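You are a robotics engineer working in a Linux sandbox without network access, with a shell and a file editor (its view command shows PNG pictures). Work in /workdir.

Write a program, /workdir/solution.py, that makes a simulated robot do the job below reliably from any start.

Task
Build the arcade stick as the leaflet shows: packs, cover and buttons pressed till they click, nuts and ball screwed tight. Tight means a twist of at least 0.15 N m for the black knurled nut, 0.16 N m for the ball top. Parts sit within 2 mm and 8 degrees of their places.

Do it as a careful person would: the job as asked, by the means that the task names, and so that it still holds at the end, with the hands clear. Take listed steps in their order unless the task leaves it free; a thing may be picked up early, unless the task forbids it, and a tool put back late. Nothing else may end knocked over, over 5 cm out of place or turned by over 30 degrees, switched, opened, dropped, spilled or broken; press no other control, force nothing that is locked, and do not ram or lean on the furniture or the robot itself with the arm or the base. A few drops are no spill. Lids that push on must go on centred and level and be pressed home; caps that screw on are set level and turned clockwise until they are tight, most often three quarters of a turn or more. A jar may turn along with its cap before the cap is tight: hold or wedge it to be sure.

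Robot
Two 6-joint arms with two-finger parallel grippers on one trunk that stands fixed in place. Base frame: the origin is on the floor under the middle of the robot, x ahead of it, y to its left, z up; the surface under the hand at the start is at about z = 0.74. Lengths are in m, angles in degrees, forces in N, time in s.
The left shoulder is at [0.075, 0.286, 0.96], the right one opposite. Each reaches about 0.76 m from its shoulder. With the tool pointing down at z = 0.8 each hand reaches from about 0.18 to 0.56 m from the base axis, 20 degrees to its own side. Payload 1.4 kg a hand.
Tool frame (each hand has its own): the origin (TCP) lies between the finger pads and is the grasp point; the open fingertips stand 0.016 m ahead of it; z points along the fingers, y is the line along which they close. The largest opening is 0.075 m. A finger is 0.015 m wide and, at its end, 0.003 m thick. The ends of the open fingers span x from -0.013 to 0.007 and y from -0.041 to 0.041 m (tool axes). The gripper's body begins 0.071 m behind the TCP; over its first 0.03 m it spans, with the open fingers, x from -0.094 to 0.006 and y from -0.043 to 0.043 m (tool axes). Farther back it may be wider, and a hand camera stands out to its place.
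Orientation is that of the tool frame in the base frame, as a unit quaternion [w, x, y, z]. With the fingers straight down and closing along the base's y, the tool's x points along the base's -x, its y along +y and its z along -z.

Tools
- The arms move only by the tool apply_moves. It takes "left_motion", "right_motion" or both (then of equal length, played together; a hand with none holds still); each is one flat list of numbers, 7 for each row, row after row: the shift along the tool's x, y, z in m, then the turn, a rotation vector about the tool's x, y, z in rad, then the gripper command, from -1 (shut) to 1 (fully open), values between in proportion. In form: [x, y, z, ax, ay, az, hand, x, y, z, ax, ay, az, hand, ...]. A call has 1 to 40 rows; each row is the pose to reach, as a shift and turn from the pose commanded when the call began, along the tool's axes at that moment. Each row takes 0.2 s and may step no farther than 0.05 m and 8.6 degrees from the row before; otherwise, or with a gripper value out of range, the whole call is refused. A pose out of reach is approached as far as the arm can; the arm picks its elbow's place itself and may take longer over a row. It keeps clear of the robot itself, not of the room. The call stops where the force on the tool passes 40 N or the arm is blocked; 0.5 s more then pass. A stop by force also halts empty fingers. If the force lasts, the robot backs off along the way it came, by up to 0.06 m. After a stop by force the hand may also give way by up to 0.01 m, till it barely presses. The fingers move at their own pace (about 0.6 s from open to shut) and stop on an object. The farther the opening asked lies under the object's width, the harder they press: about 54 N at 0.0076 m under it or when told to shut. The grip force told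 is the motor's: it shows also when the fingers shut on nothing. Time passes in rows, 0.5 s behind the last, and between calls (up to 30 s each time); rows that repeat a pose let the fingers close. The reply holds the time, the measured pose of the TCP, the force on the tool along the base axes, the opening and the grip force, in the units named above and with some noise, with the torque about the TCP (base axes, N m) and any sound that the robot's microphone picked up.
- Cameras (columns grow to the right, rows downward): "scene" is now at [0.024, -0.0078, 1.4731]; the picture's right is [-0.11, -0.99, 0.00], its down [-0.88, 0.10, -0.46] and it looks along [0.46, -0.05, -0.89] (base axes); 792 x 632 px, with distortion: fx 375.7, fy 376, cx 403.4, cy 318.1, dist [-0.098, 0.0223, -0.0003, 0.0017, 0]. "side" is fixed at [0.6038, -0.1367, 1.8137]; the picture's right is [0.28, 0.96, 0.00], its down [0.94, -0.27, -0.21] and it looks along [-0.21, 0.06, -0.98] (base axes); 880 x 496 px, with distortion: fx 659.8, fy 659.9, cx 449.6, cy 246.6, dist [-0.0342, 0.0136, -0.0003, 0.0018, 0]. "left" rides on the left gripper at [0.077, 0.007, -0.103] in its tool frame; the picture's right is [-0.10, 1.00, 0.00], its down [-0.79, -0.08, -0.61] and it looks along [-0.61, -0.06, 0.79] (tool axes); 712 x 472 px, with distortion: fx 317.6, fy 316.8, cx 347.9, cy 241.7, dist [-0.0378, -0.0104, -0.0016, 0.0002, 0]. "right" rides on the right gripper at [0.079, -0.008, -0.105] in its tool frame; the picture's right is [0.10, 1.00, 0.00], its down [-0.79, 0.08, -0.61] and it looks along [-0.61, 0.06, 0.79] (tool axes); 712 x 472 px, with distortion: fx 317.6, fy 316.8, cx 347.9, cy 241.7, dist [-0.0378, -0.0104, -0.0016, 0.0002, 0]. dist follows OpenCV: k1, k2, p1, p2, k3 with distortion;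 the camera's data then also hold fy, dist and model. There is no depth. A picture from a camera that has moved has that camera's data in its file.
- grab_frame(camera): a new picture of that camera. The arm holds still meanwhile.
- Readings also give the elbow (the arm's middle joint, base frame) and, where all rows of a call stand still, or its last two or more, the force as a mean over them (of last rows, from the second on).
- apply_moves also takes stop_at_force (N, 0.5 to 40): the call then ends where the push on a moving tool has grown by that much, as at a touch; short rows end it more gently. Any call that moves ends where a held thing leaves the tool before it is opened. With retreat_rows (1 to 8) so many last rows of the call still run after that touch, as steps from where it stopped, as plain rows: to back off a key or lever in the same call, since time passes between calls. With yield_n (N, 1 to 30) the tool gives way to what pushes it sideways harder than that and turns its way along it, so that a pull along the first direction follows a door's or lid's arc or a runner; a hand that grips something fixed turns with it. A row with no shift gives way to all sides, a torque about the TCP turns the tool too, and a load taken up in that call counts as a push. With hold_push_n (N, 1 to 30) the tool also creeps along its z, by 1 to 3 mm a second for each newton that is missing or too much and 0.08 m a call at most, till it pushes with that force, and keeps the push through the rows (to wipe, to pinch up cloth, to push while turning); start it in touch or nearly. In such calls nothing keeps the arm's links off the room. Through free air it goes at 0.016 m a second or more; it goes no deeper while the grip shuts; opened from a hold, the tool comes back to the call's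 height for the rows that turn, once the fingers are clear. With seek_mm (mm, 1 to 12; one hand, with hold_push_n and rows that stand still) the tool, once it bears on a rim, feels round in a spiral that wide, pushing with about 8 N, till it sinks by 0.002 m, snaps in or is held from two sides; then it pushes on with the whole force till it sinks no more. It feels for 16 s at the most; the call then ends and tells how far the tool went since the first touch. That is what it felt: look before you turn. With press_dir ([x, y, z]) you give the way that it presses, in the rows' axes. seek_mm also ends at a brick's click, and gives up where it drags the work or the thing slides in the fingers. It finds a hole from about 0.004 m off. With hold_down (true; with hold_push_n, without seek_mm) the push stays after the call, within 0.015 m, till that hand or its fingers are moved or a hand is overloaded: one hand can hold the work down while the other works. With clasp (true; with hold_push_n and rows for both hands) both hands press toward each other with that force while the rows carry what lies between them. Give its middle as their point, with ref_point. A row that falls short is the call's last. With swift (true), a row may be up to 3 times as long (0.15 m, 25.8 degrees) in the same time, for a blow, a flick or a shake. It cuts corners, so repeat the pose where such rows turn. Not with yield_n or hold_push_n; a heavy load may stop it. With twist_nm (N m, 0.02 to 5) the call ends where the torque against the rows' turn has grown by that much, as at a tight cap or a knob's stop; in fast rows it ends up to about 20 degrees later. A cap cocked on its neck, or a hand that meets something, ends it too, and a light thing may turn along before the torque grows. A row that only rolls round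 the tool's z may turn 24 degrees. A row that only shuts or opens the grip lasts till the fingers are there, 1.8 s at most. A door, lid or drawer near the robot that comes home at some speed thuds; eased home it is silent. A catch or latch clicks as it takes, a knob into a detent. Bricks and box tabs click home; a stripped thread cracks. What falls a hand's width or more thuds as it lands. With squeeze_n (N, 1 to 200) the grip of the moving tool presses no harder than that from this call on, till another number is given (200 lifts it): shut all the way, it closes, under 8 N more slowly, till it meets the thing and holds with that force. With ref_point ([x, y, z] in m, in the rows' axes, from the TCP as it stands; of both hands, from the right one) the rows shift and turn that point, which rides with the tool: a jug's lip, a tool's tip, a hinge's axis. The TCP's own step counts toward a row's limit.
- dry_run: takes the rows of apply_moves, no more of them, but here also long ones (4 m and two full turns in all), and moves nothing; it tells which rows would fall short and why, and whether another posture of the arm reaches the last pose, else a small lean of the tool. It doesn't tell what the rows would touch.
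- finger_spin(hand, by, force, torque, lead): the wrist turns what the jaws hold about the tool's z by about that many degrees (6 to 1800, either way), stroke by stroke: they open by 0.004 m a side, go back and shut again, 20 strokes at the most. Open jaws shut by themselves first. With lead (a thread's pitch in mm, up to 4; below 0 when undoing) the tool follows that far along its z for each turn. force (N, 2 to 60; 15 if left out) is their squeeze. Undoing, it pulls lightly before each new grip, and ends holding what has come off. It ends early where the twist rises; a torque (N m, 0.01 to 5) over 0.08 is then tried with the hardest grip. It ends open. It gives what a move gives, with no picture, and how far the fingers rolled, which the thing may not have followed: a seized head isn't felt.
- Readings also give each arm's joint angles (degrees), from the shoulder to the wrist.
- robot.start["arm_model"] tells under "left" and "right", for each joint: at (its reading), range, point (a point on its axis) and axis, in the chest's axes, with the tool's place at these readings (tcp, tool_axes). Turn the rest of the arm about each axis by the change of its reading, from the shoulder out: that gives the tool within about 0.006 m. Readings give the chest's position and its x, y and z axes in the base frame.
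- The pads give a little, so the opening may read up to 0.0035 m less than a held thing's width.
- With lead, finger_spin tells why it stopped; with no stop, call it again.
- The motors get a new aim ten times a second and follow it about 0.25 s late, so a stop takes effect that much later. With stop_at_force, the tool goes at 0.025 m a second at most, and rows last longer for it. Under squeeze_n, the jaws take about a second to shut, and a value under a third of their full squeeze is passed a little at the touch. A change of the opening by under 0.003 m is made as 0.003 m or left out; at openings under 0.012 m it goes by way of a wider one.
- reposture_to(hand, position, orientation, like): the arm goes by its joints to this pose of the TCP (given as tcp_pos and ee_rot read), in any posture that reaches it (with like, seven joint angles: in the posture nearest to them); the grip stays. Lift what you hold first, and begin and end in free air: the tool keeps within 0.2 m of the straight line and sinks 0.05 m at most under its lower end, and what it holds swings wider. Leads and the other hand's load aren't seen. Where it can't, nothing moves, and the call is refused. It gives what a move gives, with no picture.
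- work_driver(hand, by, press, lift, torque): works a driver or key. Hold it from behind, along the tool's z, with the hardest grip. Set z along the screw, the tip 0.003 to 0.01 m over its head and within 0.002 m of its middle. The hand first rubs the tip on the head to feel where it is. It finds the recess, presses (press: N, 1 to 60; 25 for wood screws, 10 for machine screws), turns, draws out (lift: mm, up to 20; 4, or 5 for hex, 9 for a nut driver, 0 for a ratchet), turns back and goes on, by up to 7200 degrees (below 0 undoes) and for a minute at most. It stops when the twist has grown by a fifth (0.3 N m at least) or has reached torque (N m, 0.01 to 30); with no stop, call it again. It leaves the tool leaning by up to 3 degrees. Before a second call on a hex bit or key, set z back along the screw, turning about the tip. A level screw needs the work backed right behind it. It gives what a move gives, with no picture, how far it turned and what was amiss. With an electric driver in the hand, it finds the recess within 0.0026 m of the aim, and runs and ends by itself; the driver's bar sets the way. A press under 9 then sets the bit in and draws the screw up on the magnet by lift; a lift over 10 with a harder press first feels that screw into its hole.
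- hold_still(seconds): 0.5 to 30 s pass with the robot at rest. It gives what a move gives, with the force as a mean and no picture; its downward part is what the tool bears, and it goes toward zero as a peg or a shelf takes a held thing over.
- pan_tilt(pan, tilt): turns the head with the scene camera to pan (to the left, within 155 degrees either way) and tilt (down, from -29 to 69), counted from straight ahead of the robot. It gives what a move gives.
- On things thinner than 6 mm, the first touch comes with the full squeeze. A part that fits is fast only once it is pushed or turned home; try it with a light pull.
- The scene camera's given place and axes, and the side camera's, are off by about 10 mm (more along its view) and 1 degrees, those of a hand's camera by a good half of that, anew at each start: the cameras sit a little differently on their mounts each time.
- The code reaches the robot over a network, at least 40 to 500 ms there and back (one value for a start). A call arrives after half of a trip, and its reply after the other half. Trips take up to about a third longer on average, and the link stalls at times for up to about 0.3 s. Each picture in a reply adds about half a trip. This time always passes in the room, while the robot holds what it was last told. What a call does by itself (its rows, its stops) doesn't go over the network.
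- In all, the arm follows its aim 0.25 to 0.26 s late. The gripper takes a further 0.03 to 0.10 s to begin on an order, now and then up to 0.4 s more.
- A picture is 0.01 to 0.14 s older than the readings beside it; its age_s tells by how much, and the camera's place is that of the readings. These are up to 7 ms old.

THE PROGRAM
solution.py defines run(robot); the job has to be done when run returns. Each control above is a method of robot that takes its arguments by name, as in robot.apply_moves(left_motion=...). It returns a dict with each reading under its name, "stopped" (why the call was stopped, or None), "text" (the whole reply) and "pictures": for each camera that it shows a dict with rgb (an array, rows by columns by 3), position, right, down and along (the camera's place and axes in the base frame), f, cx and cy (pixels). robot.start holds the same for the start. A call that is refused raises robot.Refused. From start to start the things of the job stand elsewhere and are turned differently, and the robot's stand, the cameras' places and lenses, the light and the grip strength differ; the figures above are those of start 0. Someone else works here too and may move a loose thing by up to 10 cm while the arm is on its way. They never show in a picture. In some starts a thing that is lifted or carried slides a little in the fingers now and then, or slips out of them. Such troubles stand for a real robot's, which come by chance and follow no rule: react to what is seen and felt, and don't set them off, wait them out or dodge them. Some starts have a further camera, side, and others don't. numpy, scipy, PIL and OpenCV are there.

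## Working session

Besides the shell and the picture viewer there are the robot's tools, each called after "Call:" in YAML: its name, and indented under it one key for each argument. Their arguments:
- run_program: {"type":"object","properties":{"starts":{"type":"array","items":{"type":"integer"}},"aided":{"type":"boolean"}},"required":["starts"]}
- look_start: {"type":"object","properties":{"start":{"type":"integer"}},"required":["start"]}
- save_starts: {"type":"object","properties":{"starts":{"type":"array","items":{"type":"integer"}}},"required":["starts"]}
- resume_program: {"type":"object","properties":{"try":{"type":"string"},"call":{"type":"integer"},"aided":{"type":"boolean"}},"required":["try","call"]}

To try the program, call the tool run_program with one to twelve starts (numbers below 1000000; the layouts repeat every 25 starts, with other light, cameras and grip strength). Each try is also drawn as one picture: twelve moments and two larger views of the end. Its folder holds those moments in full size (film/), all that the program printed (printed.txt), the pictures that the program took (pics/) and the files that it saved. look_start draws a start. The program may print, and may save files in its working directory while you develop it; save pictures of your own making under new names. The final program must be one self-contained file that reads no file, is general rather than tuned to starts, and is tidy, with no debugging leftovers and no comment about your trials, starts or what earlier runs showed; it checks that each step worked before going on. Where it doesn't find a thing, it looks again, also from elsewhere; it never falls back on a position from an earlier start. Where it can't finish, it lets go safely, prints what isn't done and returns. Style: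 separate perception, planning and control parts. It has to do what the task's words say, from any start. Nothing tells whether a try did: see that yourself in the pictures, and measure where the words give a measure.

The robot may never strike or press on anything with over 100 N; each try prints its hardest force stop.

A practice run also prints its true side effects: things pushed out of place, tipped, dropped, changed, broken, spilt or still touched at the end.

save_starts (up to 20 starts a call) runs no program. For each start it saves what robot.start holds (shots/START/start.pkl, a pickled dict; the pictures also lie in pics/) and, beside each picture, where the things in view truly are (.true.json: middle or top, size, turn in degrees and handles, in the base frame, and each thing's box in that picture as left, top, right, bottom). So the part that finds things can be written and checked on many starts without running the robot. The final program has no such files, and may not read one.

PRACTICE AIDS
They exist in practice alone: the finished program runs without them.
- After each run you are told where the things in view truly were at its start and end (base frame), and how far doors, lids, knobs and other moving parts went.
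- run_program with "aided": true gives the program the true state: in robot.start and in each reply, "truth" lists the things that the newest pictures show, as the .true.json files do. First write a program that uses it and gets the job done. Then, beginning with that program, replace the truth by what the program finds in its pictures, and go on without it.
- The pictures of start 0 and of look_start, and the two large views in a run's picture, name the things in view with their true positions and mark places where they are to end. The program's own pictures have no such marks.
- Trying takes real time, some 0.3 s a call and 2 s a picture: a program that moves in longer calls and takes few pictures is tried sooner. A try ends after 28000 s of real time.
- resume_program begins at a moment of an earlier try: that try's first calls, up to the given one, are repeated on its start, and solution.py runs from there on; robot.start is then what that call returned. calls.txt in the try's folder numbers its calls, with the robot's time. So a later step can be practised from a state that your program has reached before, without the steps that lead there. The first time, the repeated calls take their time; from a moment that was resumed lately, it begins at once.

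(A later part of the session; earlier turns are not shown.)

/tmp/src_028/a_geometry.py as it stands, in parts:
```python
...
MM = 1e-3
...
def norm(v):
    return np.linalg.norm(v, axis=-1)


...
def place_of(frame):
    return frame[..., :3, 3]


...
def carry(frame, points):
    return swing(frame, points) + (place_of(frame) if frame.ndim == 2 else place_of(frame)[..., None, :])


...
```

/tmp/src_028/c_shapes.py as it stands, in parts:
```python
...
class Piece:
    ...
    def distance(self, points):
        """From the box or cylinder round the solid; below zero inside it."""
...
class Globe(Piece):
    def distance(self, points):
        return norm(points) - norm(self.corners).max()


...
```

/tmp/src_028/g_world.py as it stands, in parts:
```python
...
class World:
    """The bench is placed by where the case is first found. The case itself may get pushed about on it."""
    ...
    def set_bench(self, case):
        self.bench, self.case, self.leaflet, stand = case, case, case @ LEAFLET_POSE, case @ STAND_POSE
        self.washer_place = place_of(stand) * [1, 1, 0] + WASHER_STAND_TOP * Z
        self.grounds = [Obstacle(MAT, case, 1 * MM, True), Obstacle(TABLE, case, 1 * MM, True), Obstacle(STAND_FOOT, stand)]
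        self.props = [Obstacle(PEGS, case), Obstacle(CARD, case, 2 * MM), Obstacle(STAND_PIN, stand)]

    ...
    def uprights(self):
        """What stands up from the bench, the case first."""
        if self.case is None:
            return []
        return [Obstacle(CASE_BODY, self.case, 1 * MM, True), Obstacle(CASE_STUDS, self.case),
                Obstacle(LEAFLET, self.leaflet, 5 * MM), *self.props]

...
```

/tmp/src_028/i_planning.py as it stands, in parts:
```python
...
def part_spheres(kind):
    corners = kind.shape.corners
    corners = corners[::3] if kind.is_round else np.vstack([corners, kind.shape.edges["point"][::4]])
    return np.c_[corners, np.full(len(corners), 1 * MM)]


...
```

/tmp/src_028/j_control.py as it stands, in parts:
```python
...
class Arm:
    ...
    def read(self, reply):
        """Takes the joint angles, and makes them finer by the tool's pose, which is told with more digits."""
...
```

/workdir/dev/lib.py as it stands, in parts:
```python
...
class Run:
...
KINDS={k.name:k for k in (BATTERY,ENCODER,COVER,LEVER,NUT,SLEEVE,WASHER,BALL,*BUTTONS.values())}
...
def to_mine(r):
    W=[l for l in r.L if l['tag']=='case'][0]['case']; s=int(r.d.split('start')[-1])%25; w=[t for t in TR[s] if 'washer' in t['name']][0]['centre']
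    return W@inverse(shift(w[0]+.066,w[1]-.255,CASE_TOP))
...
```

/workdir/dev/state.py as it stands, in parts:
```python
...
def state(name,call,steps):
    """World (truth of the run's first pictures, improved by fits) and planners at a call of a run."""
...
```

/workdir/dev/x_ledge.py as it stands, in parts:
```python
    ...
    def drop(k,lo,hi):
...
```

```bash
cd /workdir; cat src/k_scout.py; sed -n 1,46p src/g_world.py; sed -n 114,160p src/g_world.py
```

```text
# ======================================================================================================================
# The job: finding the case and the parts
# ======================================================================================================================

HEAD_POSES = [(0, 58), (15, 52), (-15, 52), (0, 66)]
CLOSE_VIEW, WIDE_VIEW = 0.155, 0.26


class Crew:
    """The two hands. One works while the other keeps out of its way."""

    def __init__(self, robot, world):
        self.hands = {name: Hand(robot, name, world) for name in SIDES}
        self.planners = {name: hand.planner for name, hand in self.hands.items()}

    def use(self, name):
        for other in self.hands.values():
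            if other.name != name:
                other.park()
        return self.hands.get(name)

    def park(self):
        self.use(None)

    def recover(self):
        for hand in self.hands.values():
            if not hand.is_parked():
                hand.recover()

    def other(self, hand):
        return next(other for other in self.hands.values() if other is not hand)

    def holder(self):
        return next((hand for hand in self.hands.values() if hand.part is not None), None)

    def best(self, propose, what):
        """The hand that has the better proposal, and its pose."""
        choice = min((propose(hand) for hand in self.hands.values()), key=cost_of)
        if not np.isfinite(choice.cost):
            raise OutOfReach(f"no hand can {what}")
        return self.use(choice.hand), choice.tool


class Scout:
    """Keeps the world up to date: it takes pictures where they are needed."""

    def __init__(self, robot, world, crew):
        self.robot, self.world, self.crew = robot, world, crew
        self.head_poses = itertools.cycle(HEAD_POSES)

    def scene_picture(self):
        """A picture of the whole bench, with its camera placed by the case. The first one tells where the case is."""
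        self.crew.park()
        for pan, tilt in itertools.islice(self.head_poses, len(HEAD_POSES)):
            self.robot.pan_tilt(pan=pan, tilt=tilt)
            picture = Picture(self.robot.grab_frame(camera="scene")["pictures"]["scene"])
            guess = search_case(picture, picture.free, shift(0.475, 0, CASE_TOP), 0.25, range(-6, 7, 3))
            fit = fit_pose(CASE_FACE, [(picture, picture.free)], guess, belief(15, 1), reaches=(3, 2, 2))
            say("case", place_of(fit.frame) / MM, "support %.2f" % fit.support)  # dev
            if self.world.case is None and fit.support > 0.4:
                self.world.set_bench(standing(fit.frame))
                note("case", case=self.world.case)  # dev
            if self.world.case is not None and gap(fit.frame, self.world.case)[0] < 0.05:
                picture.camera = self.world.case @ inverse(fit.frame) @ picture.camera
                self.world.leaflet = find_leaflet(picture, self.world.bench)
                note("scene", picture=picture)  # dev
                return picture
        raise Mishap("the case was not found")

    def find_parts_afresh(self):
        picture = self.scene_picture()
        self.world.forget_loose_parts()
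        find_parts(self.world, picture, self.world.lacking(self.world.parts), 0.15)

    def survey(self):
        """Finds the case and the parts roughly, and calibrates each arm on the case."""
        self.find_parts_afresh()
        for name in SIDES:
            hand = self.crew.use(name)
            for posture in hand.planner.practice_views(hand.arm.joints, 6):
                hand.go_by_joints(posture)
                hand.look()
            if len(hand.calibration.sightings) < 4:
                raise Mishap(f"the {name} hand's camera did not find the case")

    def face(self, target, distance, slant, avoid=(), but=None):
        """Brings the camera of the handier hand to bear on a point."""
        hand, tool = self.crew.best(lambda hand: hand.planner.viewpoint(target, hand.arm.joints, distance, slant, Z, avoid, but),
                                    "look there")
        hand.go(tool, FULL_OPENING)
        return hand

    def check_case(self):
        self.face(place_of(self.world.case), WIDE_VIEW, 15).look(case_in_doubt=True)

    def examine(self, picture, part):
        """Brings a loose part and its neighbours up to date from a close view; tells whether the part is there."""
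        overview = Overview(self.world, picture)
        there = identify(overview, part)
        for other in self.world.loose_parts():
            if other is not part and not other.views and other in self.world.parts and shows_well(picture, other, part):
                if not identify(overview, other) and other.support < 0.4:
                    self.world.parts.remove(other)
        return there

    def is_still_there(self, picture, part):
        """Examines a part once more. Where one was missed before and then found again, it is just hard to see."""
        kind, place = part.kind, place_of(part.frame)
        there = self.examine(picture, part) or any(norm(place - other) < 4 * MM for other in self.world.missed_places)
        if not there:
            self.world.missed_places.append(place)
        return there and part.kind is kind

    def inspect(self, part):
        """Looks at a loose part from close by, and again from elsewhere unless it plainly stands there."""
        part.views, eyes, misses = [], [], 0
        with suppress(OutOfReach):
            while misses < 3 and len(eyes) < 5 and part in self.world.parts:
                picture = self.face(place_of(part.frame), CLOSE_VIEW + part.kind.shape.radius, 28, eyes, part).look()
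                eyes.append(picture.eye)
                if not self.examine(picture, part):
                    misses += 1
                elif not part.rivals and len(part.views) >= self.world.views_needed(part):
                    break
        if not part.views:
            self.world.blanks.append((part.kind, place_of(part.frame)))
            self.world.lose(part)

    def confirmed(self, kind, seat):
        """Inspects what seems to lie on the case, where it is in the way, and then what may be of this kind, till one is."""
        for part in self.world.loose_parts():
            if not part.views and self.world.inside_case(place_of(part.frame)) > 0:
                self.inspect(part)
        while True:
            candidates = [part for part in self.world.loose_parts()
                          if part.kind is kind or not part.views and part.kind in self.world.lookalikes(kind)]
            if not candidates:
                return None
            part = min(candidates, key=lambda part: (part.kind is not kind, part.setbacks, gap(part.frame, seat)[0]))
            self.inspect(part)
            if part.views and part.kind is kind:
                return part

    def search_pictures(self, kind):
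        """Pictures of where such a part was last, of the whole bench, and of each stretch of it from close by."""
        last_places = [self.world.last_places.pop(kind)] if kind in self.world.last_places else []
        yield from self.wide_views(last_places)
        yield self.scene_picture(), 0.15
        yield from self.wide_views(self.world.stretches())

    def wide_views(self, places):
        for place in places:
            with suppress(OutOfReach):
                yield self.face(np.r_[place[:2], self.world.floor(place)], WIDE_VIEW, 10).look(), 0.3

    def locate(self, kind, seat):
        """A loose part of this kind that has just been seen from close by. One that has got lost is looked for first."""
        part, pictures = None if kind in self.world.last_places else self.confirmed(kind, seat), self.search_pictures(kind)
        while part is None:
            picture, least_score = next(pictures, (None, None))
            if picture is None:
                self.world.forget_loose_parts()
                raise Mishap(f"no {kind.name} was found")
            find_parts(self.world, picture, self.world.lacking(self.world.parts), least_score)
            part = self.confirmed(kind, seat)
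        return part

    def show(self, hand):
        """Shows the held ball to the other hand's camera to find its bore; tells whether it was found."""
        viewer, part = self.crew.other(hand), hand.part
        for _ in range(3):
            showing = hand.planner.showing_pose(hand.in_hand, hand.arm.joints, hand.spheres())
            if showing.tool is None:
                break
            hand.go(showing.tool)
            part.frame, self.world.raised_hands[hand.name] = hand.load, hand.tool
            view = viewer.planner.viewpoint(place_of(part.frame), viewer.arm.joints, 0.2, 20, -axis_of(part.frame))
            if view.tool is None:
                break
            viewer.go(view.tool, FULL_OPENING)
            picture = viewer.look()
            in_front = [hull for hull in hand.hulls()
                        if norm(hull.mean(0) - picture.eye) < norm(place_of(part.frame) - picture.eye) - 8 * MM]
            found = find_bore(part, picture, picture.without(in_front, 4), 10 * MM)
            hand.in_hand = pose((inverse(hand.tool) @ part.frame)[:3, :3], place_of(hand.in_hand))
            viewer.park()
            if found:
                return True
        return False
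# ======================================================================================================================
# What is known of the bench
# ======================================================================================================================

@dataclass(eq=False)
class Part:
    """A part is loose, held or mounted. `views` are the close views of it where it lies, and `rivals` other poses that
    they allow; `unseen` are the directions in which a ball's bore may yet be; `turned` is how far it has been screwed."""
    kind: Kind
    frame: np.ndarray
    state: str = "loose"
    views: list = field(default_factory=list)
    rivals: list = field(default_factory=list)
    support: float = 0.0
    setbacks: int = 0
    turned: float = 0.0
    is_fast: bool = False
    unseen: np.ndarray = field(default_factory=lambda: spread_directions(500))


@dataclass
class Obstacle:
    """Surfaces are exactly known and may be approached closely; all else is better given room."""
    shape: Shape
    frame: np.ndarray
    margin: float = 1.5 * MM
    is_surface: bool = False

    def __post_init__(self):
        corners = carry(self.frame, self.shape.corners)
        self.low, self.high, self.inward = corners.min(0), corners.max(0), inverse(self.frame)


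def inside_by(area, points):
    """How far points lie inside a rectangle; below zero outside it."""
    return np.minimum(points[..., :2] - area[0], area[1] - points[..., :2]).min(-1)


class World:
    """The bench is placed by where the case is first found. The case itself may get pushed about on it."""

    def __init__(self):
        self.bench, self.case, self.leaflet, self.washer_place = None, None, None, None
        self.grounds, self.props, self.parts, self.blanks, self.missed_places, self.failed_grasps = [], [], [], [], [], []
        self.last_places, self.raised_hands, self.handled_kinds = {}, {}, set()

    def views_needed(self, part):
        """One close view will do for a part that stands on a level place; one on its side is seen from all round."""
        if part.kind is not BALL and part.frame[2, 2] < 0.35:
            return 3
        return 2 if part.kind is BALL or part.frame[2, 2] < 0.998 or self.at_mat_edge(part.kind, place_of(part.frame)) else 1

    def stretches(self):
        """Places whose surroundings together cover the table, the far ones first."""
        places = grid((0.19, 0.03, -0.13), np.linspace(0.4, -0.46, 6), [0.0]).reshape(3, 6, 3)
        places[1] = places[1, ::-1]
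        return carry(self.bench, places.reshape(-1, 3))

    def loose_parts(self):
        return [part for part in self.parts if part.state == "loose"]

    def lose(self, part):
        self.parts = [other for other in self.parts if other is not part]
        self.last_places[part.kind] = place_of(part.frame)

    def forget_loose_parts(self):
        self.parts, self.blanks = [part for part in self.parts if part.state != "loose"], []

    def parts_at(self, point):
        return [part for part in self.parts
                if part.state != "held" and part.kind.shape.distance(carry(inverse(part.frame), point)) < 2 * MM]

    def is_blank(self, kind, point):
        """Whether a close look has shown that no such part is there, or it is the bright plate that passes for one."""
        return (any(other is kind and norm(place - point) < 0.015 for other, place in self.blanks)
                or kind.colour == "white" and self.is_on_plate(point))

    def lacking(self, parts):
        """The kinds that the leaflet calls for beyond the given parts."""
        return list((Counter(step.kind for step in LEAFLET_STEPS) - Counter(part.kind for part in parts)).elements())

    def lookalikes(self, kind):
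        unmounted = self.lacking(part for part in self.parts if part.state == "mounted")
        return [kind] + [other for group in LOOKALIKES if kind in group for other in group
                         if other is not kind and other in unmounted]

    def hulls(self, but=None, unchecked=True, sunken=False):
        """The corners of each convex piece of the parts. Sunken pieces are those that a loose part may lie on."""
        return [hull for part in self.parts if part is not but and (unchecked or part.views or part.state != "loose")
                for hull in (carry(part.frame, piece.corners) for piece in part.kind.shape.pieces)
                if sunken or part.state != "mounted" or hull[:, 2].max() > PLATE_TOP + 0.5 * MM]
```

```bash
cd /workdir; cat src/h_parts.py
```

```text
# ======================================================================================================================
# Perception: the parts
# ======================================================================================================================

CELL, RING, SEARCH_REACH = 2 * MM, 4 * MM, 20 * MM
BEYOND_DOUBT, PLAINLY_THERE, STILL_THERE, CLOSE_CALL = 0.85, 0.75, 0.5, 0.08
JOLT = np.r_[np.array([8, 4, 5]) * MM, np.array([10, 15, 5]) * DEG]
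GLOSS_ALLOWANCES = {NUT: (0.1, 0.5), SLEEVE: (0.1, 0.5), WASHER: (0.25, 0.5), COVER: (0.25, 0), BUTTONS["white"]: (0.15, 0.8)}
HUES = dict(red=(5, 2.3), orange=(36, 2.2), yellow=(55, 2.2), green=(130, 1.35), blue=(-144, 1.3), purple=(-86, 0.65))
HUE_CIRCLE = np.exp(2j * np.pi * np.arange(3) / 3) * np.sqrt(2 / 3)


def likeness(colour, departure):
    """How well departures from the bare surface's colour (as logarithms) suit a part of this colour, from 0 to 1."""
    brightness, chroma = departure.mean(-1), departure @ HUE_CIRCLE
    if colour in HUES:
        hue, strength = HUES[colour]
        off_hue = np.angle(chroma * np.exp(-1j * hue * DEG), deg=True)
        return np.clip(2.5 * abs(chroma) / strength - 0.5, 0, 1) * np.exp(-(off_hue / 15) ** 4)
    shade = dict(white=brightness / 0.5, black=-brightness / 1.6 - 0.15, grey=brightness / 0.3)[colour]
    return np.clip(shade, 0, 1) * np.clip(2 - abs(chroma) / 0.25, 0, 1)


def blurred(image, weights, width):
    """A weighted mean over a neighbourhood that is `width` cells wide."""
    weights = weights.astype(np.float32)[..., None]
    stack = np.dstack([image.reshape(weights.shape[:2] + (-1,)) * weights, weights]).astype(np.float32)
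    coarse = max(1, int(width / 2))
    small = cv2.GaussianBlur(cv2.resize(stack, None, fx=1 / coarse, fy=1 / coarse, interpolation=cv2.INTER_AREA), (0, 0), width / coarse)
    stack = cv2.resize(small, stack.shape[1::-1])
    return (stack[..., :-1] / (stack[..., -1:] + 1e-4)).reshape(image.shape)


class Overview:
    """A picture as seen from above: how each cell of the bench departs from the colour of the bare surface there."""

    def __init__(self, world, picture):
        self.world, self.picture = world, picture
        xs, ys = (np.arange(low - 0.03, high + 0.03, CELL) for low, high in TABLE_AREA.T)
        cells = grid(xs, ys, [0.0]).reshape(len(xs), len(ys), 3)
        case, mat, table = world.inside_case(carry(world.bench, cells)), inside_by(MAT_AREA, cells), inside_by(TABLE_AREA, cells)
        self.corner = cells[0, 0].copy()
        cells[case < 0, 2] = MAT_TOP - CASE_TOP
        self.places = carry(world.bench, cells)
        self.pixels = picture.project(self.places)
        uprights = [carry(thing.frame, piece.corners) for thing in world.uprights() for piece in thing.shape.pieces]
        self.shown = np.where(case < 0, picture.is_free(self.pixels, picture.without(uprights, 1)),
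                              picture.is_free(self.pixels, picture.without(uprights[1:], 1)))
        self.plain = self.shown & ((case < 0) | picture.is_free(self.pixels, picture.without(world.dark_marks(), 2)))
        self.plain &= (abs(case) > 3 * MM) & (abs(mat + 1 * MM) > 3 * MM) & (table > 3 * MM)
        colours = np.log(sample(picture.light, self.pixels) + DARK_NOISE)
        self.ground = np.zeros_like(colours)
        for surface in (case > 0, (case <= 0) & (mat > 0), mat <= 0):
            bare = self.plain & surface
            if bare.any():
                usual = np.median(colours[bare], 0)
                ground = usual
                for tolerance in (1.0, 0.6, 0.35):
                    ground = usual + blurred(colours - usual, bare & (norm(colours - ground) < tolerance), 14)
                self.ground[surface] = ground[surface]
        self.departure = colours - self.ground

    def usable(self, kind):
        return (self.shown if kind.colour in HUES else self.plain).astype(np.uint8)

    def spots(self, kind, free, count):
        """The pixels and places at which the bench looks most like this kind of part."""
        usable = self.usable(kind) & self.picture.is_free(self.pixels, free)
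        like, width = likeness(kind.colour, self.departure), 0.6 * np.ptp(kind.shape.corners, axis=0)[:2].min() / 2 / CELL
        response = blurred(like * usable, 0.4 + 0.6 * usable, width) - 0.8 * blurred(like, usable, 3 * width)
        peaks = np.argwhere((response >= cv2.dilate(response, np.ones((7, 7)))) & (response > 0.06))
        found = []
        for place in self.places[tuple(peaks[np.argsort(-response[tuple(peaks.T)])].T)]:
            if len(found) < count and all(norm(place - other) > 1.3 * kind.shape.radius for other in found):
                found.append(place)
        return found


def oddness(frame):
    return np.interp(frame[2, 2], (-0.8, -0.5, 0.98, 1), (0.08, 0.04, 0.04, 0))


class Patch:
    """A finer look at an overview round one spot, for matching silhouettes against the colour of a kind of part."""

    def __init__(self, overview, kind, free, spot, reach):
        self.world, self.picture, self.view = overview.world, overview.picture, (overview.picture, free)
        self.kind, self.spot = kind, spot
        self.cell = 2 * MM if kind.is_large else 1 * MM
        self.half = int((1.5 * kind.shape.radius + reach + 2 * RING) / self.cell)
        self.reach, steps = int(reach / self.cell), np.arange(-self.half, self.half + 1) * self.cell
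        places = spot + grid(steps, steps, [0.0]).reshape(len(steps), len(steps), 3)
        pixels, cells = self.picture.project(places), ((self.world.on_bench(places) - overview.corner) / CELL)[..., 1::-1]
        departure = np.log(sample(self.picture.light, pixels) + DARK_NOISE) - sample(overview.ground, cells, cv2.INTER_NEAREST)
        self.usable = (self.picture.is_free(pixels, free) & self.picture.is_free(cells, overview.usable(kind))).astype(np.float32)
        self.like = np.max([likeness(colour, departure) for colour in (kind.colour, kind.label) if colour], 0).astype(np.float32) * self.usable

    def flattened(self, points):
        """Where the lines of sight through points meet the level of the spot."""
        eye = self.picture.eye
        return eye + (points - eye) * ((self.spot[2] - eye[2]) / (points[..., 2:] - eye[2]))

    def lifted(self, place, z):
        eye = self.picture.eye
        return eye + (place - eye) * (z - eye[2]) / (place[2] - eye[2])

    def scores(self, frame, reach):
        """By how much the colour suits the part better inside its silhouette than round it, for each shift."""
        half = self.half - reach
        inside = np.zeros((2 * half + 1,) * 2, np.uint8)
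        for piece in self.kind.shape.pieces:
            cells = (self.flattened(carry(frame, piece.corners)) - self.spot)[:, 1::-1] / self.cell + half
            middle = cells.mean(0)
            outline = cv2.convexHull(np.round((cells - 0.4 * unit(cells - middle)) * 16).astype(np.int32))
            cv2.fillConvexPoly(inside, outline, 1, shift=4)
        ring = cv2.dilate(inside, cv2.getStructuringElement(cv2.MORPH_ELLIPSE, (2 * int(RING / self.cell) + 1,) * 2)) - inside
        means = [cv2.matchTemplate(self.like, mask, cv2.TM_CCORR)
                 / np.maximum(cv2.matchTemplate(self.usable, mask, cv2.TM_CCORR), least * mask.sum() + 1)
                 for mask, least in ((inside.astype(np.float32), 0.75), (ring.astype(np.float32), 0.4))]
        return means[0] - means[1]

    def match(self, attitude):
        """The best score of the part in this attitude, and its pose."""
        height = self.world.resting(self.kind, attitude, self.spot)[2, 3]
        scores = self.scores(pose(attitude[:3, :3], self.lifted(self.spot, height)), self.reach)
        place = self.spot + np.r_[np.subtract(np.unravel_index(scores.argmax(), scores.shape), self.reach), 0] * self.cell
        height = self.world.resting(self.kind, attitude, self.lifted(place, height))[2, 3]
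        return scores.max(), pose(attitude[:3, :3], self.lifted(place, height))

    def score(self, frame):
        middle = self.reach
        offset = (self.flattened(place_of(frame)) - self.spot) / self.cell
        row, column = np.clip(np.round(offset[:2]), -middle, middle).astype(int)
        return self.scores(moved(frame, self.lifted(self.spot - np.array([row, column, 0]) * self.cell, frame[2, 3])
                                 - self.lifted(self.spot, frame[2, 3])), middle)[middle + row, middle + column]

    def backing(self, frame):
        """What the silhouette adds to the evidence of the edges. Gloss may take it away, and on the mat the cover's
        misleads. On the case the cover must show dark, or the case's own edges would pass for it."""
        allowance, weight = GLOSS_ALLOWANCES.get(self.kind, (0, 1))
        if self.kind is COVER and self.world.inside_case(place_of(frame)) > -5 * MM:
            allowance, weight = -0.25, 1
        return allowance + weight * max(self.score(frame), 0)

    def matches(self):
        """Scores and poses, best first."""
        attitudes = likely_attitudes(self.world, self.kind, self.lifted(self.spot, self.spot[2] + 5 * MM))
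        found = [(score - oddness(frame), frame) for score, frame in map(self.match, attitudes)]
        return sorted(found, key=lambda item: -item[0])


def levelled(kind, frame):
    """The attitude in which the part can rest that is nearest to the given one."""
    up, ups = frame[2, :3], (np.array(kind.rests)[:, None] @ kind.spins)[..., 2, :3].reshape(-1, 3)
    nearest = ups[(ups @ up).argmax()]
    if kind.is_round:
        nearest = np.r_[unit(up[:2] + 1e-9) * norm(nearest[:2]), nearest[2]]
    return pose((swing_onto(swing(frame, nearest), Z) @ frame)[:3, :3], place_of(frame))


def likely_attitudes(world, kind, point):
    """The ways in which a part may lie at a point; at the mat's edge it may lean outward."""
    yaws = turn(Z, np.arange(0, 360, 15))
    groups = [yaws[:round(kind.period / 15) if abs(rest[2, 2]) > 0.99 else 24] @ rest for rest in world.rests(kind)]
    if world.at_mat_edge(kind, point) and not kind.is_large:
        local = world.on_bench(point)
        insides = np.r_[local[:2] - MAT_AREA[0], MAT_AREA[1] - local[:2]]
        hinge = swing(world.bench, np.array([-Y, X, Y, -X])[insides.argmin()])
        groups += [turn(hinge, tilt) @ groups[0] for tilt in ((15, 30, 45) if kind.is_round else (18,))]
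    return np.concatenate(groups[:1] if kind in (BALL, COVER) else groups)


def centred(kind, picture, free, frame, reach):
    """The pose, at the same height, at which the part's edges lie best on those of the picture."""
    _, shifted = best_shift(kind.shape, picture, free, frame, reach / picture.pixel_size(place_of(frame)))
    return pose(frame[:3, :3], picture.on_level(picture.project(place_of(shifted)), frame[2, 3])[0])


def distinct(kind, scored, count):
    """The best-scoring poses that differ in attitude."""
    chosen = []
    for _, frame in sorted(scored, key=lambda item: -item[0]):
        if len(chosen) < count and all(kind.turn_between(frame, other) > 18 for other in chosen):
            chosen.append(frame)
    return chosen


def drafted(patch, frame):
    """The score and the pose of a part that is fitted to one view, free to lean."""
    fit = fit_pose(patch.kind.shape, [patch.view], frame, belief((10, 10, 3), (12, 12, 20)), reaches=(6, 3, 2))
    return scrutiny(patch.kind.shape, *patch.view, fit.frame) + patch.backing(fit.frame), fit.frame


def drafts_by_silhouette(patch):
    """Scores and poses that begin from where the colours suit the part."""
    kind = patch.kind
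    matches = [(score + (frame[2, 2] > 0.999 and kind.is_round), frame) for score, frame in patch.matches()]
    best = sorted(score for score, _ in matches)[-2:][0]
    return [drafted(patch, centred(kind, *patch.view, frame, 3 * MM if best > 0.45 else SEARCH_REACH))
            for frame in distinct(kind, [match for match in matches if match[0] > best - 0.25], 32)]


def drafts_by_outline(patch, point):
    """Scores and poses that begin from where the edges suit the part. Gloss and shade spoil a colourless silhouette."""
    world, kind = patch.world, patch.kind
    if kind is WASHER and norm(point - world.washer_place) < 0.025:
        point = world.washer_place
    attitudes = likely_attitudes(world, kind, point)
    if world.at_mat_edge(kind, point):
        attitudes = np.concatenate([attitudes, turn(Z, np.arange(0, 360, 45)) @ turn(Y, 22)])
    return [drafted(patch, centred(kind, *patch.view, world.resting(kind, attitude, point), SEARCH_REACH)) for attitude in attitudes]


def drafts_by_top(kind, picture, free, frame, reach):
    """Scores and poses at which a box's top, level with that at `frame`, lies on edges. A glossy box shows little else."""
    corner = kind.shape.corners.max(0)
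    sides, inner, half = np.round(corner[:2] / MM).astype(int), int(reach / MM), int((norm(corner) + reach) / MM)
    steps, near = np.arange(-half, half + 1) * MM, slice(half - inner, half + inner + 1)
    pixels = picture.project(place_of(frame) + grid(steps, steps, corner[2:]).reshape(len(steps), len(steps), 3))
    view, drafts = np.dstack([sample(np.log(picture.light.mean(-1) + DARK_NOISE), pixels), picture.is_free(pixels, free)]), []

    def on_two_sides(grey, shown, apart, length):
        change = abs(cv2.blur(np.roll(grey, 1, 0) - np.roll(grey, -1, 0), (9, 1)))
        edges = cv2.blur(np.where(shown > 0.99, clearness(cv2.dilate(change, np.ones((3, 1)))), 0.3), (2 * length, 1))
        return (np.roll(edges, apart, 0) + np.roll(edges, -apart, 0))[near, near]

    for yaw in np.arange(0, 180, 1.5):
        grey, shown = cv2.split(cv2.warpAffine(view, cv2.getRotationMatrix2D((half, half), -yaw, 1), view.shape[:2]))
        scores = on_two_sides(grey, shown, *sides) + on_two_sides(grey.T, shown.T, *sides[::-1]).T
        offset = np.subtract(np.unravel_index(scores.argmax(), scores.shape), inner) * MM
        drafts.append((scores.max(), pose(place=place_of(frame)) @ turn(Z, yaw) @ shift(*offset)))
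    return drafts


def drafts_by_trial(kind, frames, views):
    """Poses of a large part that may lean on something. The best so far are jolted and fitted anew, round after round."""
    random, scored = np.random.default_rng(0), []
    for _ in range(5):
        starts = [frame @ twist(jolt) for frame in frames for jolt in random.normal(0, JOLT, (50 // len(frames) + 1, 6))]
        fits = [fit_pose(kind.shape, views, start, belief(20, 20), reaches=(12, 8, 5, 3, 2)).frame for start in starts]
        scored += [(np.mean([scrutiny(kind.shape, *view, frame) for view in views]), frame) for frame in fits]
        frames = distinct(kind, scored, 3)
    return products(np.array(frames), turn(X, [0, 180]))


def ways_to_rest(world, kind, frame, views):
    """A part fitted as lying flat and, where that differs, as leaning on something; each with how unlikely that is."""
    flat = world.resting(kind, frame if kind is BALL else levelled(kind, frame), place_of(frame))
    turns = (0.01, 0.01) if kind is BALL else ((1, 1, 25), (15, 15, 25))
    flat = fit_pose(kind.shape, views, flat, belief((10, 10, 0.5), turns[0])).frame
    leaning = fit_pose(kind.shape, views, frame, belief((10, 10, 3), turns[1])).frame
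    yield flat, oddness(flat)
    if angle_between(leaning[2, :3], flat[2, :3]) > 7 or abs(leaning[2, 3] - flat[2, 3]) > 4.5 * MM:
        yield leaning, oddness(flat) + (0.03 if world.at_mat_edge(kind, place_of(leaning)) else 0.12)


def drafts_near(overview, view, part):
    """The likeliest poses near a part's supposed place, each with the patch of its kind, for all that may lie there."""
    world, point, drafts = overview.world, place_of(part.frame), []
    spot = overview.picture.on_level(overview.picture.project(point), world.floor(point))[0]
    for kind in world.lookalikes(part.kind):
        patch = Patch(overview, kind, view[1], spot, SEARCH_REACH)
        if kind is COVER:
            scored = drafts_by_top(kind, *view, world.resting(kind, UPRIGHT, point), 3 * SEARCH_REACH)
        else:
            scored = drafts_by_outline(patch, point) if kind in (NUT, WASHER, SLEEVE) else drafts_by_silhouette(patch)
        frames = distinct(kind, scored, 8 if kind is NUT else 3)
        if kind is COVER:
            frames = [world.resting(kind, frame @ rest, place_of(frame)) for frame in frames for rest in world.rests(kind)]
        if world.may_have_tumbled(kind):
            frames.append(part.frame)
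        drafts += [(patch, frame) for frame in frames]
    return drafts


@dataclass
class Verdict:
    """How plainly the last view shows a part, and the other poses that suit the views nearly as well."""
    score: float
    kind: Kind
    frame: np.ndarray
    rivals: list


def recognise(drafts, views):
    """Chooses the draft that suits the views best. Each view may be a little off."""
    found = []
    for patch, draft in drafts:
        for frame, handicap in ways_to_rest(patch.world, patch.kind, draft, views):
            eased = [fit_pose(patch.kind.shape, [view], frame, belief((2, 2, 0.7), 1), reaches=(4, 3, 2)).frame for view in views]
            scores = [scrutiny(patch.kind.shape, *view, own) for view, own in zip(views, eased)]
            scores[-1] += patch.backing(eased[-1])
            found.append((np.mean(scores) - handicap, scores[-1], patch.kind, eased[-1]))
    best, score, kind, frame = max(found, key=lambda item: item[0])
    rivals = [other for rank, _, other_kind, other in found if rank > best - CLOSE_CALL
              and (other_kind is not kind or kind is not BALL and kind.turn_between(frame, other) > 25)]
    return Verdict(score, kind, frame, rivals)


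def identify(overview, part):
    """Brings a loose part up to date from a close view; tells whether it is there. Earlier views count unless it has moved."""
    world, picture = overview.world, overview.picture
    views = [(picture, picture.without(world.hulls(but=part, unchecked=False)))]
    drafts = drafts_near(overview, views[0], part)
    verdict = recognise(drafts, views)
    if world.may_have_tumbled(part.kind) and (verdict.score < BEYOND_DOUBT or abs(verdict.frame[2, 2]) < 0.99):
        drafts += [(drafts[0][0], frame) for frame in drafts_by_trial(part.kind, [frame for _, frame in drafts], part.views[-2:] + views)]
        verdict = recognise(drafts, views)
    if part.views:
        drafts += [(drafts[0][0], frame) for frame in [part.frame] + part.rivals]
        known = recognise([draft for draft in drafts if gap(draft[1], part.frame)[0] < 12 * MM], part.views[-3:] + views)
        if known.score > STILL_THERE and (known.score > verdict.score - 0.4 or gap(verdict.frame, known.frame)[0] < 5 * MM):
            verdict, views = known, part.views[-3:] + views
    score, kind, frame = verdict.score, verdict.kind, verdict.frame
    say("identify", part.kind.name, "->", kind.name, "views", len(views), "rivals", len(verdict.rivals), "score %.2f" % score, "tilt %.0f" % angle_between(axis_of(frame), Z), "slant %.0f" % angle_between(picture.eye - place_of(frame), Z), offset_of(frame, part.frame)[:3] / MM, place_of(frame) / MM)  # dev
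    note("fit", number=picture.number, kind=kind.name, frame=frame, score=score, views=len(views), before=part.frame, was=part.kind.name, had=len(part.views))  # dev
    part.support = score
    if len(views) == 1 and score < PLAINLY_THERE:
        part.views = []
        return False
    if kind is BALL and part.kind is BALL:
        frame = pose(part.frame[:3, :3], place_of(frame))
    part.kind, part.frame, part.views, part.rivals = kind, frame, views, verdict.rivals
    for other in world.parts_at(place_of(frame)):
        if other.state == "loose" and not other.views:
            world.parts.remove(other)
    if kind is BALL:
        find_bore(part, *views[-1], 2 * MM)
    return True


def shows_well(picture, part, target):
    """Whether a close view of one part is also good for another."""
    place = place_of(part.frame)
    return (gap(part.frame, target.frame)[0] < 0.12 and angle_between(picture.eye - place, Z) < 50
            and picture.is_free(picture.project(place + 0.02 * np.c_[circle(8), np.zeros(8)])).all())


def find_parts(world, picture, wanted, least_score):
    """Looks for the wanted kinds of part, plainest first, wherever no part is known to be; adds them to the world."""
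    overview = Overview(world, picture)
    for kinds in SEARCH_ORDER:
        missing = [kind for kind in wanted if kind in kinds]
        if not missing:
            continue
        free = picture.without(world.hulls(), 1)
        spots = overview.spots(missing[0], free, len(missing) + 4)
        best = {kind: [Patch(overview, kind, free, spot, 5 * MM + kind.shape.radius ** 2 / 0.11).matches()[0] for spot in spots]
                for kind in set(missing)}
        note("candidates", best={kind.name: value for kind, value in best.items()})  # dev
        scores = np.array([[-1 if world.is_blank(kind, place_of(frame)) else score for score, frame in best[kind]]
                           for kind in missing])
        for row, column in zip(*linear_sum_assignment(-scores)):
            frame = best[missing[row]][column][1]
            if scores[row, column] > least_score and not world.parts_at(place_of(frame)):
                world.parts.append(Part(missing[row], frame, support=scores[row, column]))


def find_bore(part, picture, free, reach):
    """Turns the ball's frame to where its bore shows, or else to where it may yet be; tells whether it shows."""
    _, frame = best_shift(BALL.shape, picture, free, part.frame, reach / picture.pixel_size(place_of(part.frame)))
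    frame = fit_pose(BALL.shape, [(picture, free)], frame, belief(5, 0.01)).frame
    directions = spread_directions(4000)
    first = unit(np.cross(directions, [0.48, 0.6, 0.64]))
    rings = directions[:, None] + np.multiply.outer([0.1, 0.28], circle(8) @ np.stack([first, np.cross(directions, first)], 1))
    pixels = picture.project(carry(frame, BALL_RADIUS * MM * unit(rings)))
    inside, outside = np.log(sample(picture.light, pixels) + DARK_NOISE)
    shown = angle_between(swing(frame, directions), picture.eye - place_of(frame)) < 60
    shown &= picture.is_free(pixels[1], free).all(-1) & (np.median(outside[..., 0] - outside[..., 1], -1) > 0.8)
    darkness = shown * (np.quantile(outside[..., 0], 0.25, axis=-1) - inside[..., 0].mean(-1))
    seen, bore_at = darkness.max() > 0.45, -Z
    if seen:
        bore_at = unit(np.maximum(darkness - 0.6 * darkness.max(), 0) @ directions)
        part.unseen = directions[angle_between(directions, bore_at) < 10]
    else:
        for candidates in (part.unseen, spread_directions(500)):
            part.unseen = candidates[~shown[(candidates @ directions.T).argmax(1)]]
            if len(part.unseen) > 5:
                break
        if shown[0]:
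            crowds = (part.unseen @ part.unseen.T > np.cos(25 * DEG)).sum(1)
            bore_at = part.unseen[(crowds * (3 - part.unseen[:, 2])).argmax()]
    rotation = swing_onto(-Z, bore_at)
    say("bore", seen, "%.2f" % darkness.max(), "shown", shown.sum(), "turned %.0f" % angle_between(-Z, bore_at), "tilt %.0f" % angle_between(swing(part.frame, bore_at), -Z), offset_of(frame, part.frame)[:3] / MM)  # dev
    note("bore", number=picture.number, frame=frame @ rotation, seen=seen, darkness=darkness.max())  # dev
    part.frame, part.unseen = part.frame @ rotation, part.unseen @ rotation[:3, :3]
    return seen


def at_like_distance(eye, frame, before):
    """A small part's size in a picture tells little of its distance. That is mostly kept, unless the part has plainly slid."""
    sight, move = unit(place_of(before) - eye), place_of(frame) - place_of(before)
    along = sight * (move @ sight)
    return moved(frame, -along * np.interp(norm(move - along), (2 * MM, 4 * MM), (0.75, 0)))


def fit_held(picture, kind, in_hand, surety):
    """The pose in the tool's frame of a part between the fingers, and the best evidence that there has been for it.

    A part that has shown more plainly before is taken to have moved only where that fits much better.
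    """
    tool, shape, views = picture.tool, kind.shape_over_case, [(picture, picture.free)]
    slack = belief((2, 0.4, 2), (1, 0.01 if kind is BALL else 3, 1), tool)
    stayed = fit_pose(shape, views, tool @ in_hand, belief(0.2, 0.2), reaches=(3, 2))
    eased, *slid = (fit_pose(shape, views, tool @ shift(*slide) @ in_hand, slack, reaches=(6, 4, 3, 2, 2))
                    for slide in np.array([(0, 0, 0), (0, 0, 5), (4, 0, 0), (-4, 0, 0)]) * MM)
    slipped = max(slid, key=lambda fit: fit.evidence)
    handicap = 0.15 if eased.evidence < surety - 0.1 else -0.03
    _, fit = max([(stayed.evidence, stayed), (eased.evidence - handicap, eased), (slipped.evidence - 0.15, slipped)],
                 key=lambda item: item[0])
    frame = at_like_distance(picture.eye, fit.frame, tool @ in_hand) if kind.is_round else fit.frame
    say("held", kind.name, "evidence %.2f %.2f %.2f" % (stayed.evidence, eased.evidence, slipped.evidence), "support %.2f" % fit.support, fit.count, offset_of(inverse(tool) @ frame, in_hand) / PU)  # dev
    note("held", number=picture.number, kind=kind.name, frame=frame, before=tool @ in_hand, evidence=fit.evidence)  # dev
    return inverse(tool) @ frame, max(surety, fit.evidence) if fit is stayed else fit.evidence


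def height_on_seat(picture, part):
    """How far a mounted part shows above its seat; NaN if it doesn't show there."""
    fits = [fit_pose(part.kind.shape_over_case, [(picture, picture.free)], moved(part.frame, lift * Z), belief((0.7, 0.7, 3), 1.5))
            for lift in (0, 5 * MM)]
    fit = max(fits, key=lambda fit: fit.evidence)
    say("seated", part.kind.name, "evidence %.2f" % fit.evidence, "support %.2f" % fit.support, fit.count, offset_of(fit.frame, part.frame) / PU)  # dev
    note("seated", number=picture.number, kind=part.kind.name, frame=fit.frame, before=part.frame, evidence=fit.evidence)  # dev
    return offset_of(fit.frame, part.frame)[2] if fit.evidence > 0.45 else np.nan
```

```bash
cd /workdir; sleep 100; cat /tmp/plan.txt | cut -c1-220; cat > /tmp/b4.py <<'EOF'
exec(open('dev/state.py').read())
for d in sorted(glob.glob('runs/02[56]_start*')):
    r=Run(d); drop=[l['call'] for l in r.L if l['tag']=='say' and l['text'].startswith('dropping')]
    if not drop: continue
    W=World(); W.set_bench([l for l in r.L if l['tag']=='case'][0]['case']); M=to_mine(r); out=[]
    for f in r.L:
        if f['tag']=='fit' and f['call']>drop[0] and f['kind'] in('bay cover','lever unit'):
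            k=KINDS[f['kind']]; T=[carry(M,np.array(t['centre'])) for c,TT in r.truths.items() if abs(c-f['call'])<12 for t in TT if k.name.split()[-1] in t['name']]
            e=min([norm(t-place_of(f['frame'])) for t in T]+[.999])
            P=carry(f['frame'],part_spheres(k)[:,:3]); dd=min(o.shape.distance(carry(o.inward,P)).min() for o in W.grounds+W.uprights())
            out.append('%s%s%.0f'%(k.name[0],'+' if e<.012 else '-',dd/MM)+('' if f['score']>.75 else '_'))
    print(d[5:],' '.join(out[:26]))
EOF
python3 /tmp/b4.py
```

```text
025_start1010 l+-2 l+-0 l+-0 b+-1 b+-1 b+-0 b+-0 b+0 b+-1 b+8 b+-0 b+-1 b+-2 b+-0 b+-0 b+-2 b+-1 b+-1
025_start1023 l--0_ l--21_ l-11_ l--16_ l-3 l-0_ l--19_ l--21_ l--21_ l--13_ l--9 l+-3 l+-4 l+-3 b+-2 b+-0 b+0 b+-1 b+-1 b+-1 b+-1 b+-0 b+0 b+0 b+-0 b+0
025_start1035 b+-0 b+-1 b+-0 b+1 b+-0 b+6 b+1 b+1 b+1 b+1 b+1 b+-1 b+-0 b+5 b+1 b+1 b+0 l+0 l+0 l+0 l-6_ l-25_ l--8_ l--11_ l--7_ l--20_
025_start1048 b--10 b-0 b+-1 b+0 b+0 b+-0 l+0 l+0 l+-1 l+-1 l+-0_
025_start1060 b+-3 b+1 b+1 b+-0 b+3 b+0 b+0 b+0 b+7 b+0 b+-1 b+-0 b+2 b+0 b+0 b+0 l+-1 l+0 l+0 l-37_ l-0_ l-7_ l--4_ l--3_ l--7_ l--30_
025_start1073 b+-0 b+0 b+-0 b+-0 b+0 b+1 b+-1 b+-0 b+-1 b+0 b+0 b+-0 b+-0_ b+0 b+-0 l+0 l+-0 l--20_ b+-0 l-29_ l--0_ l--21_ l--6_ l-6_ l--4_ l--0_
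025_start1085 l+-1 l+-1 l+-1 b+-1 b+0 b+-1 b+9 b+0 b+0 b+-3 b+-0 b+-0 b+1 b+-0 b+1 b+1 b+-6 b+-1 b+-0
025_start1098 l--3_ l--20_ l-8_ l--30_ l--11_ l--30_ l+-1 l+-0 l+-1_ b+-2 b+-0 b+-0 b--0_ b-9 b--1_ b+1 b+-0 b+-1 b+-1 b+0 l+-1 b+-0 b+-0_ b+-0 b+-0 b+0
025_start1110 b+2 b+2 b+-0 b+0 b+9 b+-1 b+-0 b+-1 b+-1 b+-2 b+0 b+1 b+-0 b+-1 b+0 b+1 b+0 l+-0 l+0 l+0 l+-11 l+-12 l+-11 l+-0
025_start1123 b--21 l+0 b--6_ b--21 b--21 b--21 b--21 b--21_ b--14_ b--20 b--6 b--0_ b--1 b--1_ b-0 b-0 b--1_ b-0 b--0 b--1 b-0_ b-4 b--8 b--18 b--17_ l+-1
025_start1135 b--17 b--16_ b--0_ b--0_ b--22 b--25_ b-50 b--0 b--1_ b--0 b--1_ b--13 b-0 b--1_ b--2_ b-5 b--2 b--1 b-0_ b-6 b--10 b--1 b--1 b-0_ b--8 b--10
025_start1148 b--0 b+2 b+-4 b+-0 b+6 b+4_ b+0 b+0 b+5 b+3 b+4 b+1 b+1 b+6 b+3 b+4 b+1 b+0 l+-0 l+0 l-33_ l--21_ l--19_ l--6_ l--0_ l--30_
026_start1009 b--16 b--17_ b+0 b+0 b+1 b+5 b+0 b+0 b+-0 b+0 b+-0
026_start1011 b--5 b--0_ b--8 b--0 b-0 b--14_ b--9 b--4 b--16 b--30 b--30_ b--29_ b--30 b--30 b--30_ b--30_ b--30 b--30 b--29 b--30 b--13
026_start1160 b+-3 l+-0_ b+-3 b+-0 l+-0 b+-0 b+-1 b+-1 b+0 b+-0 b+0 b+-0 b+-0_ b+-0 b+-0 b+-0
026_start1173 b+-1 b+-0 b+-1 b+-1 b+-0 b+0 b+0 b+0
026_start1185 b--18 b+0 b+0 b+1 b+0 b+0 b+0 b+0 b--14 b+-0 b+0 b+-0 b+-0 l+-0 b+-0 b+-1 b+0
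026_start1198 b+-0 b+0 b+0 b+-0 b+-0 b+0 b+-0 b+0 b+0
026_start1210 b+-0 b+1 b+1 b+0 b--18 b+-7 b+-6 b+-6 b+-0 b+-0 b+-2
026_start1223 b--4 l+-0_ b-3 b+16 b+11 l+-0 b+17 b+17 b+-0 b+-0 b+-0 b+0
026_start1235 b+-1 l+-1 b+-2 b+-1 b+-1 b+-1 b+3 b+1 b+1 b+0 b+0 b+-1 b+-0
026_start1248 b+-12 b+-12 b+-12 b+-12 b+0 b+-0 b+-0 b+-0 b+-0
026_start1260 b-4 b--0_ b--14 b--14_ b--12 b--25_ b-31_ b--12 b--13 b--9 b--8 b--9 b--13 b--13 b--13 b--14 b--14 b--20 b--20_ b-32 b-21 b-33_ b--29 b--20 b--28 b--10
026_start1273 b+-0 b+-0 b+-1 b+-0 b+-0 b+-0
```

```bash
cd /workdir; cat /tmp/plan.txt | cut -c1-250; pgrep -f t_plan; cat /tmp/c7.py | head -20
```

```text
0 17s 
1 5s 
2 9s 
3 8s 
4 10s 
5 5s 
6 11s 
7 5s 
8 7s 
9 35s nut:tight L34>34 L15>33 L27>15 [r165@15]
10 21s 
11 19s bal:tightROUGH1.7 L33>33 L0>0 show z0.90 12 [l165@0]
12 11s 
13 12s 
14 11s 
15 12s 
16 5s 
17 8s 
18 10s 
19 6s 
20 7s 
21 17s 
22 6s 
23 5s 
24 16s 
exec(open('dev/lib.py').read())
i,n=map(int,sys.argv[1:3])
r=Run('023_start40%d'%(1+i)); W=World(); W.set_bench([l for l in r.L if l['tag']=='case'][0]['case']); W.handled_kinds=set(KINDS.values()); s=''
for name,kind in KINDS.items():
    l=[l for l in r.L if l['tag']=='fit' and l['was']==name==l['kind'] and l['score']>.8][0]
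    part=Part(kind,l['before']); W.parts=[part]; t=time.process_time()
    ok=identify(Overview(W,r.pic(l['call'])),part)
    s+='%s %d %.1f/%.0f cpu %.1f; '%(name,ok,gap(part.frame,l['frame'])[0]/MM,kind.turn_between(part.frame,l['frame']),time.process_time()-t)
print(s)
W.parts=[]; find_parts(W,r.pic(l['call']),[LEVER,COVER],.3); print([(p.kind.name,place_of(p.frame)) for p in W.parts])
```

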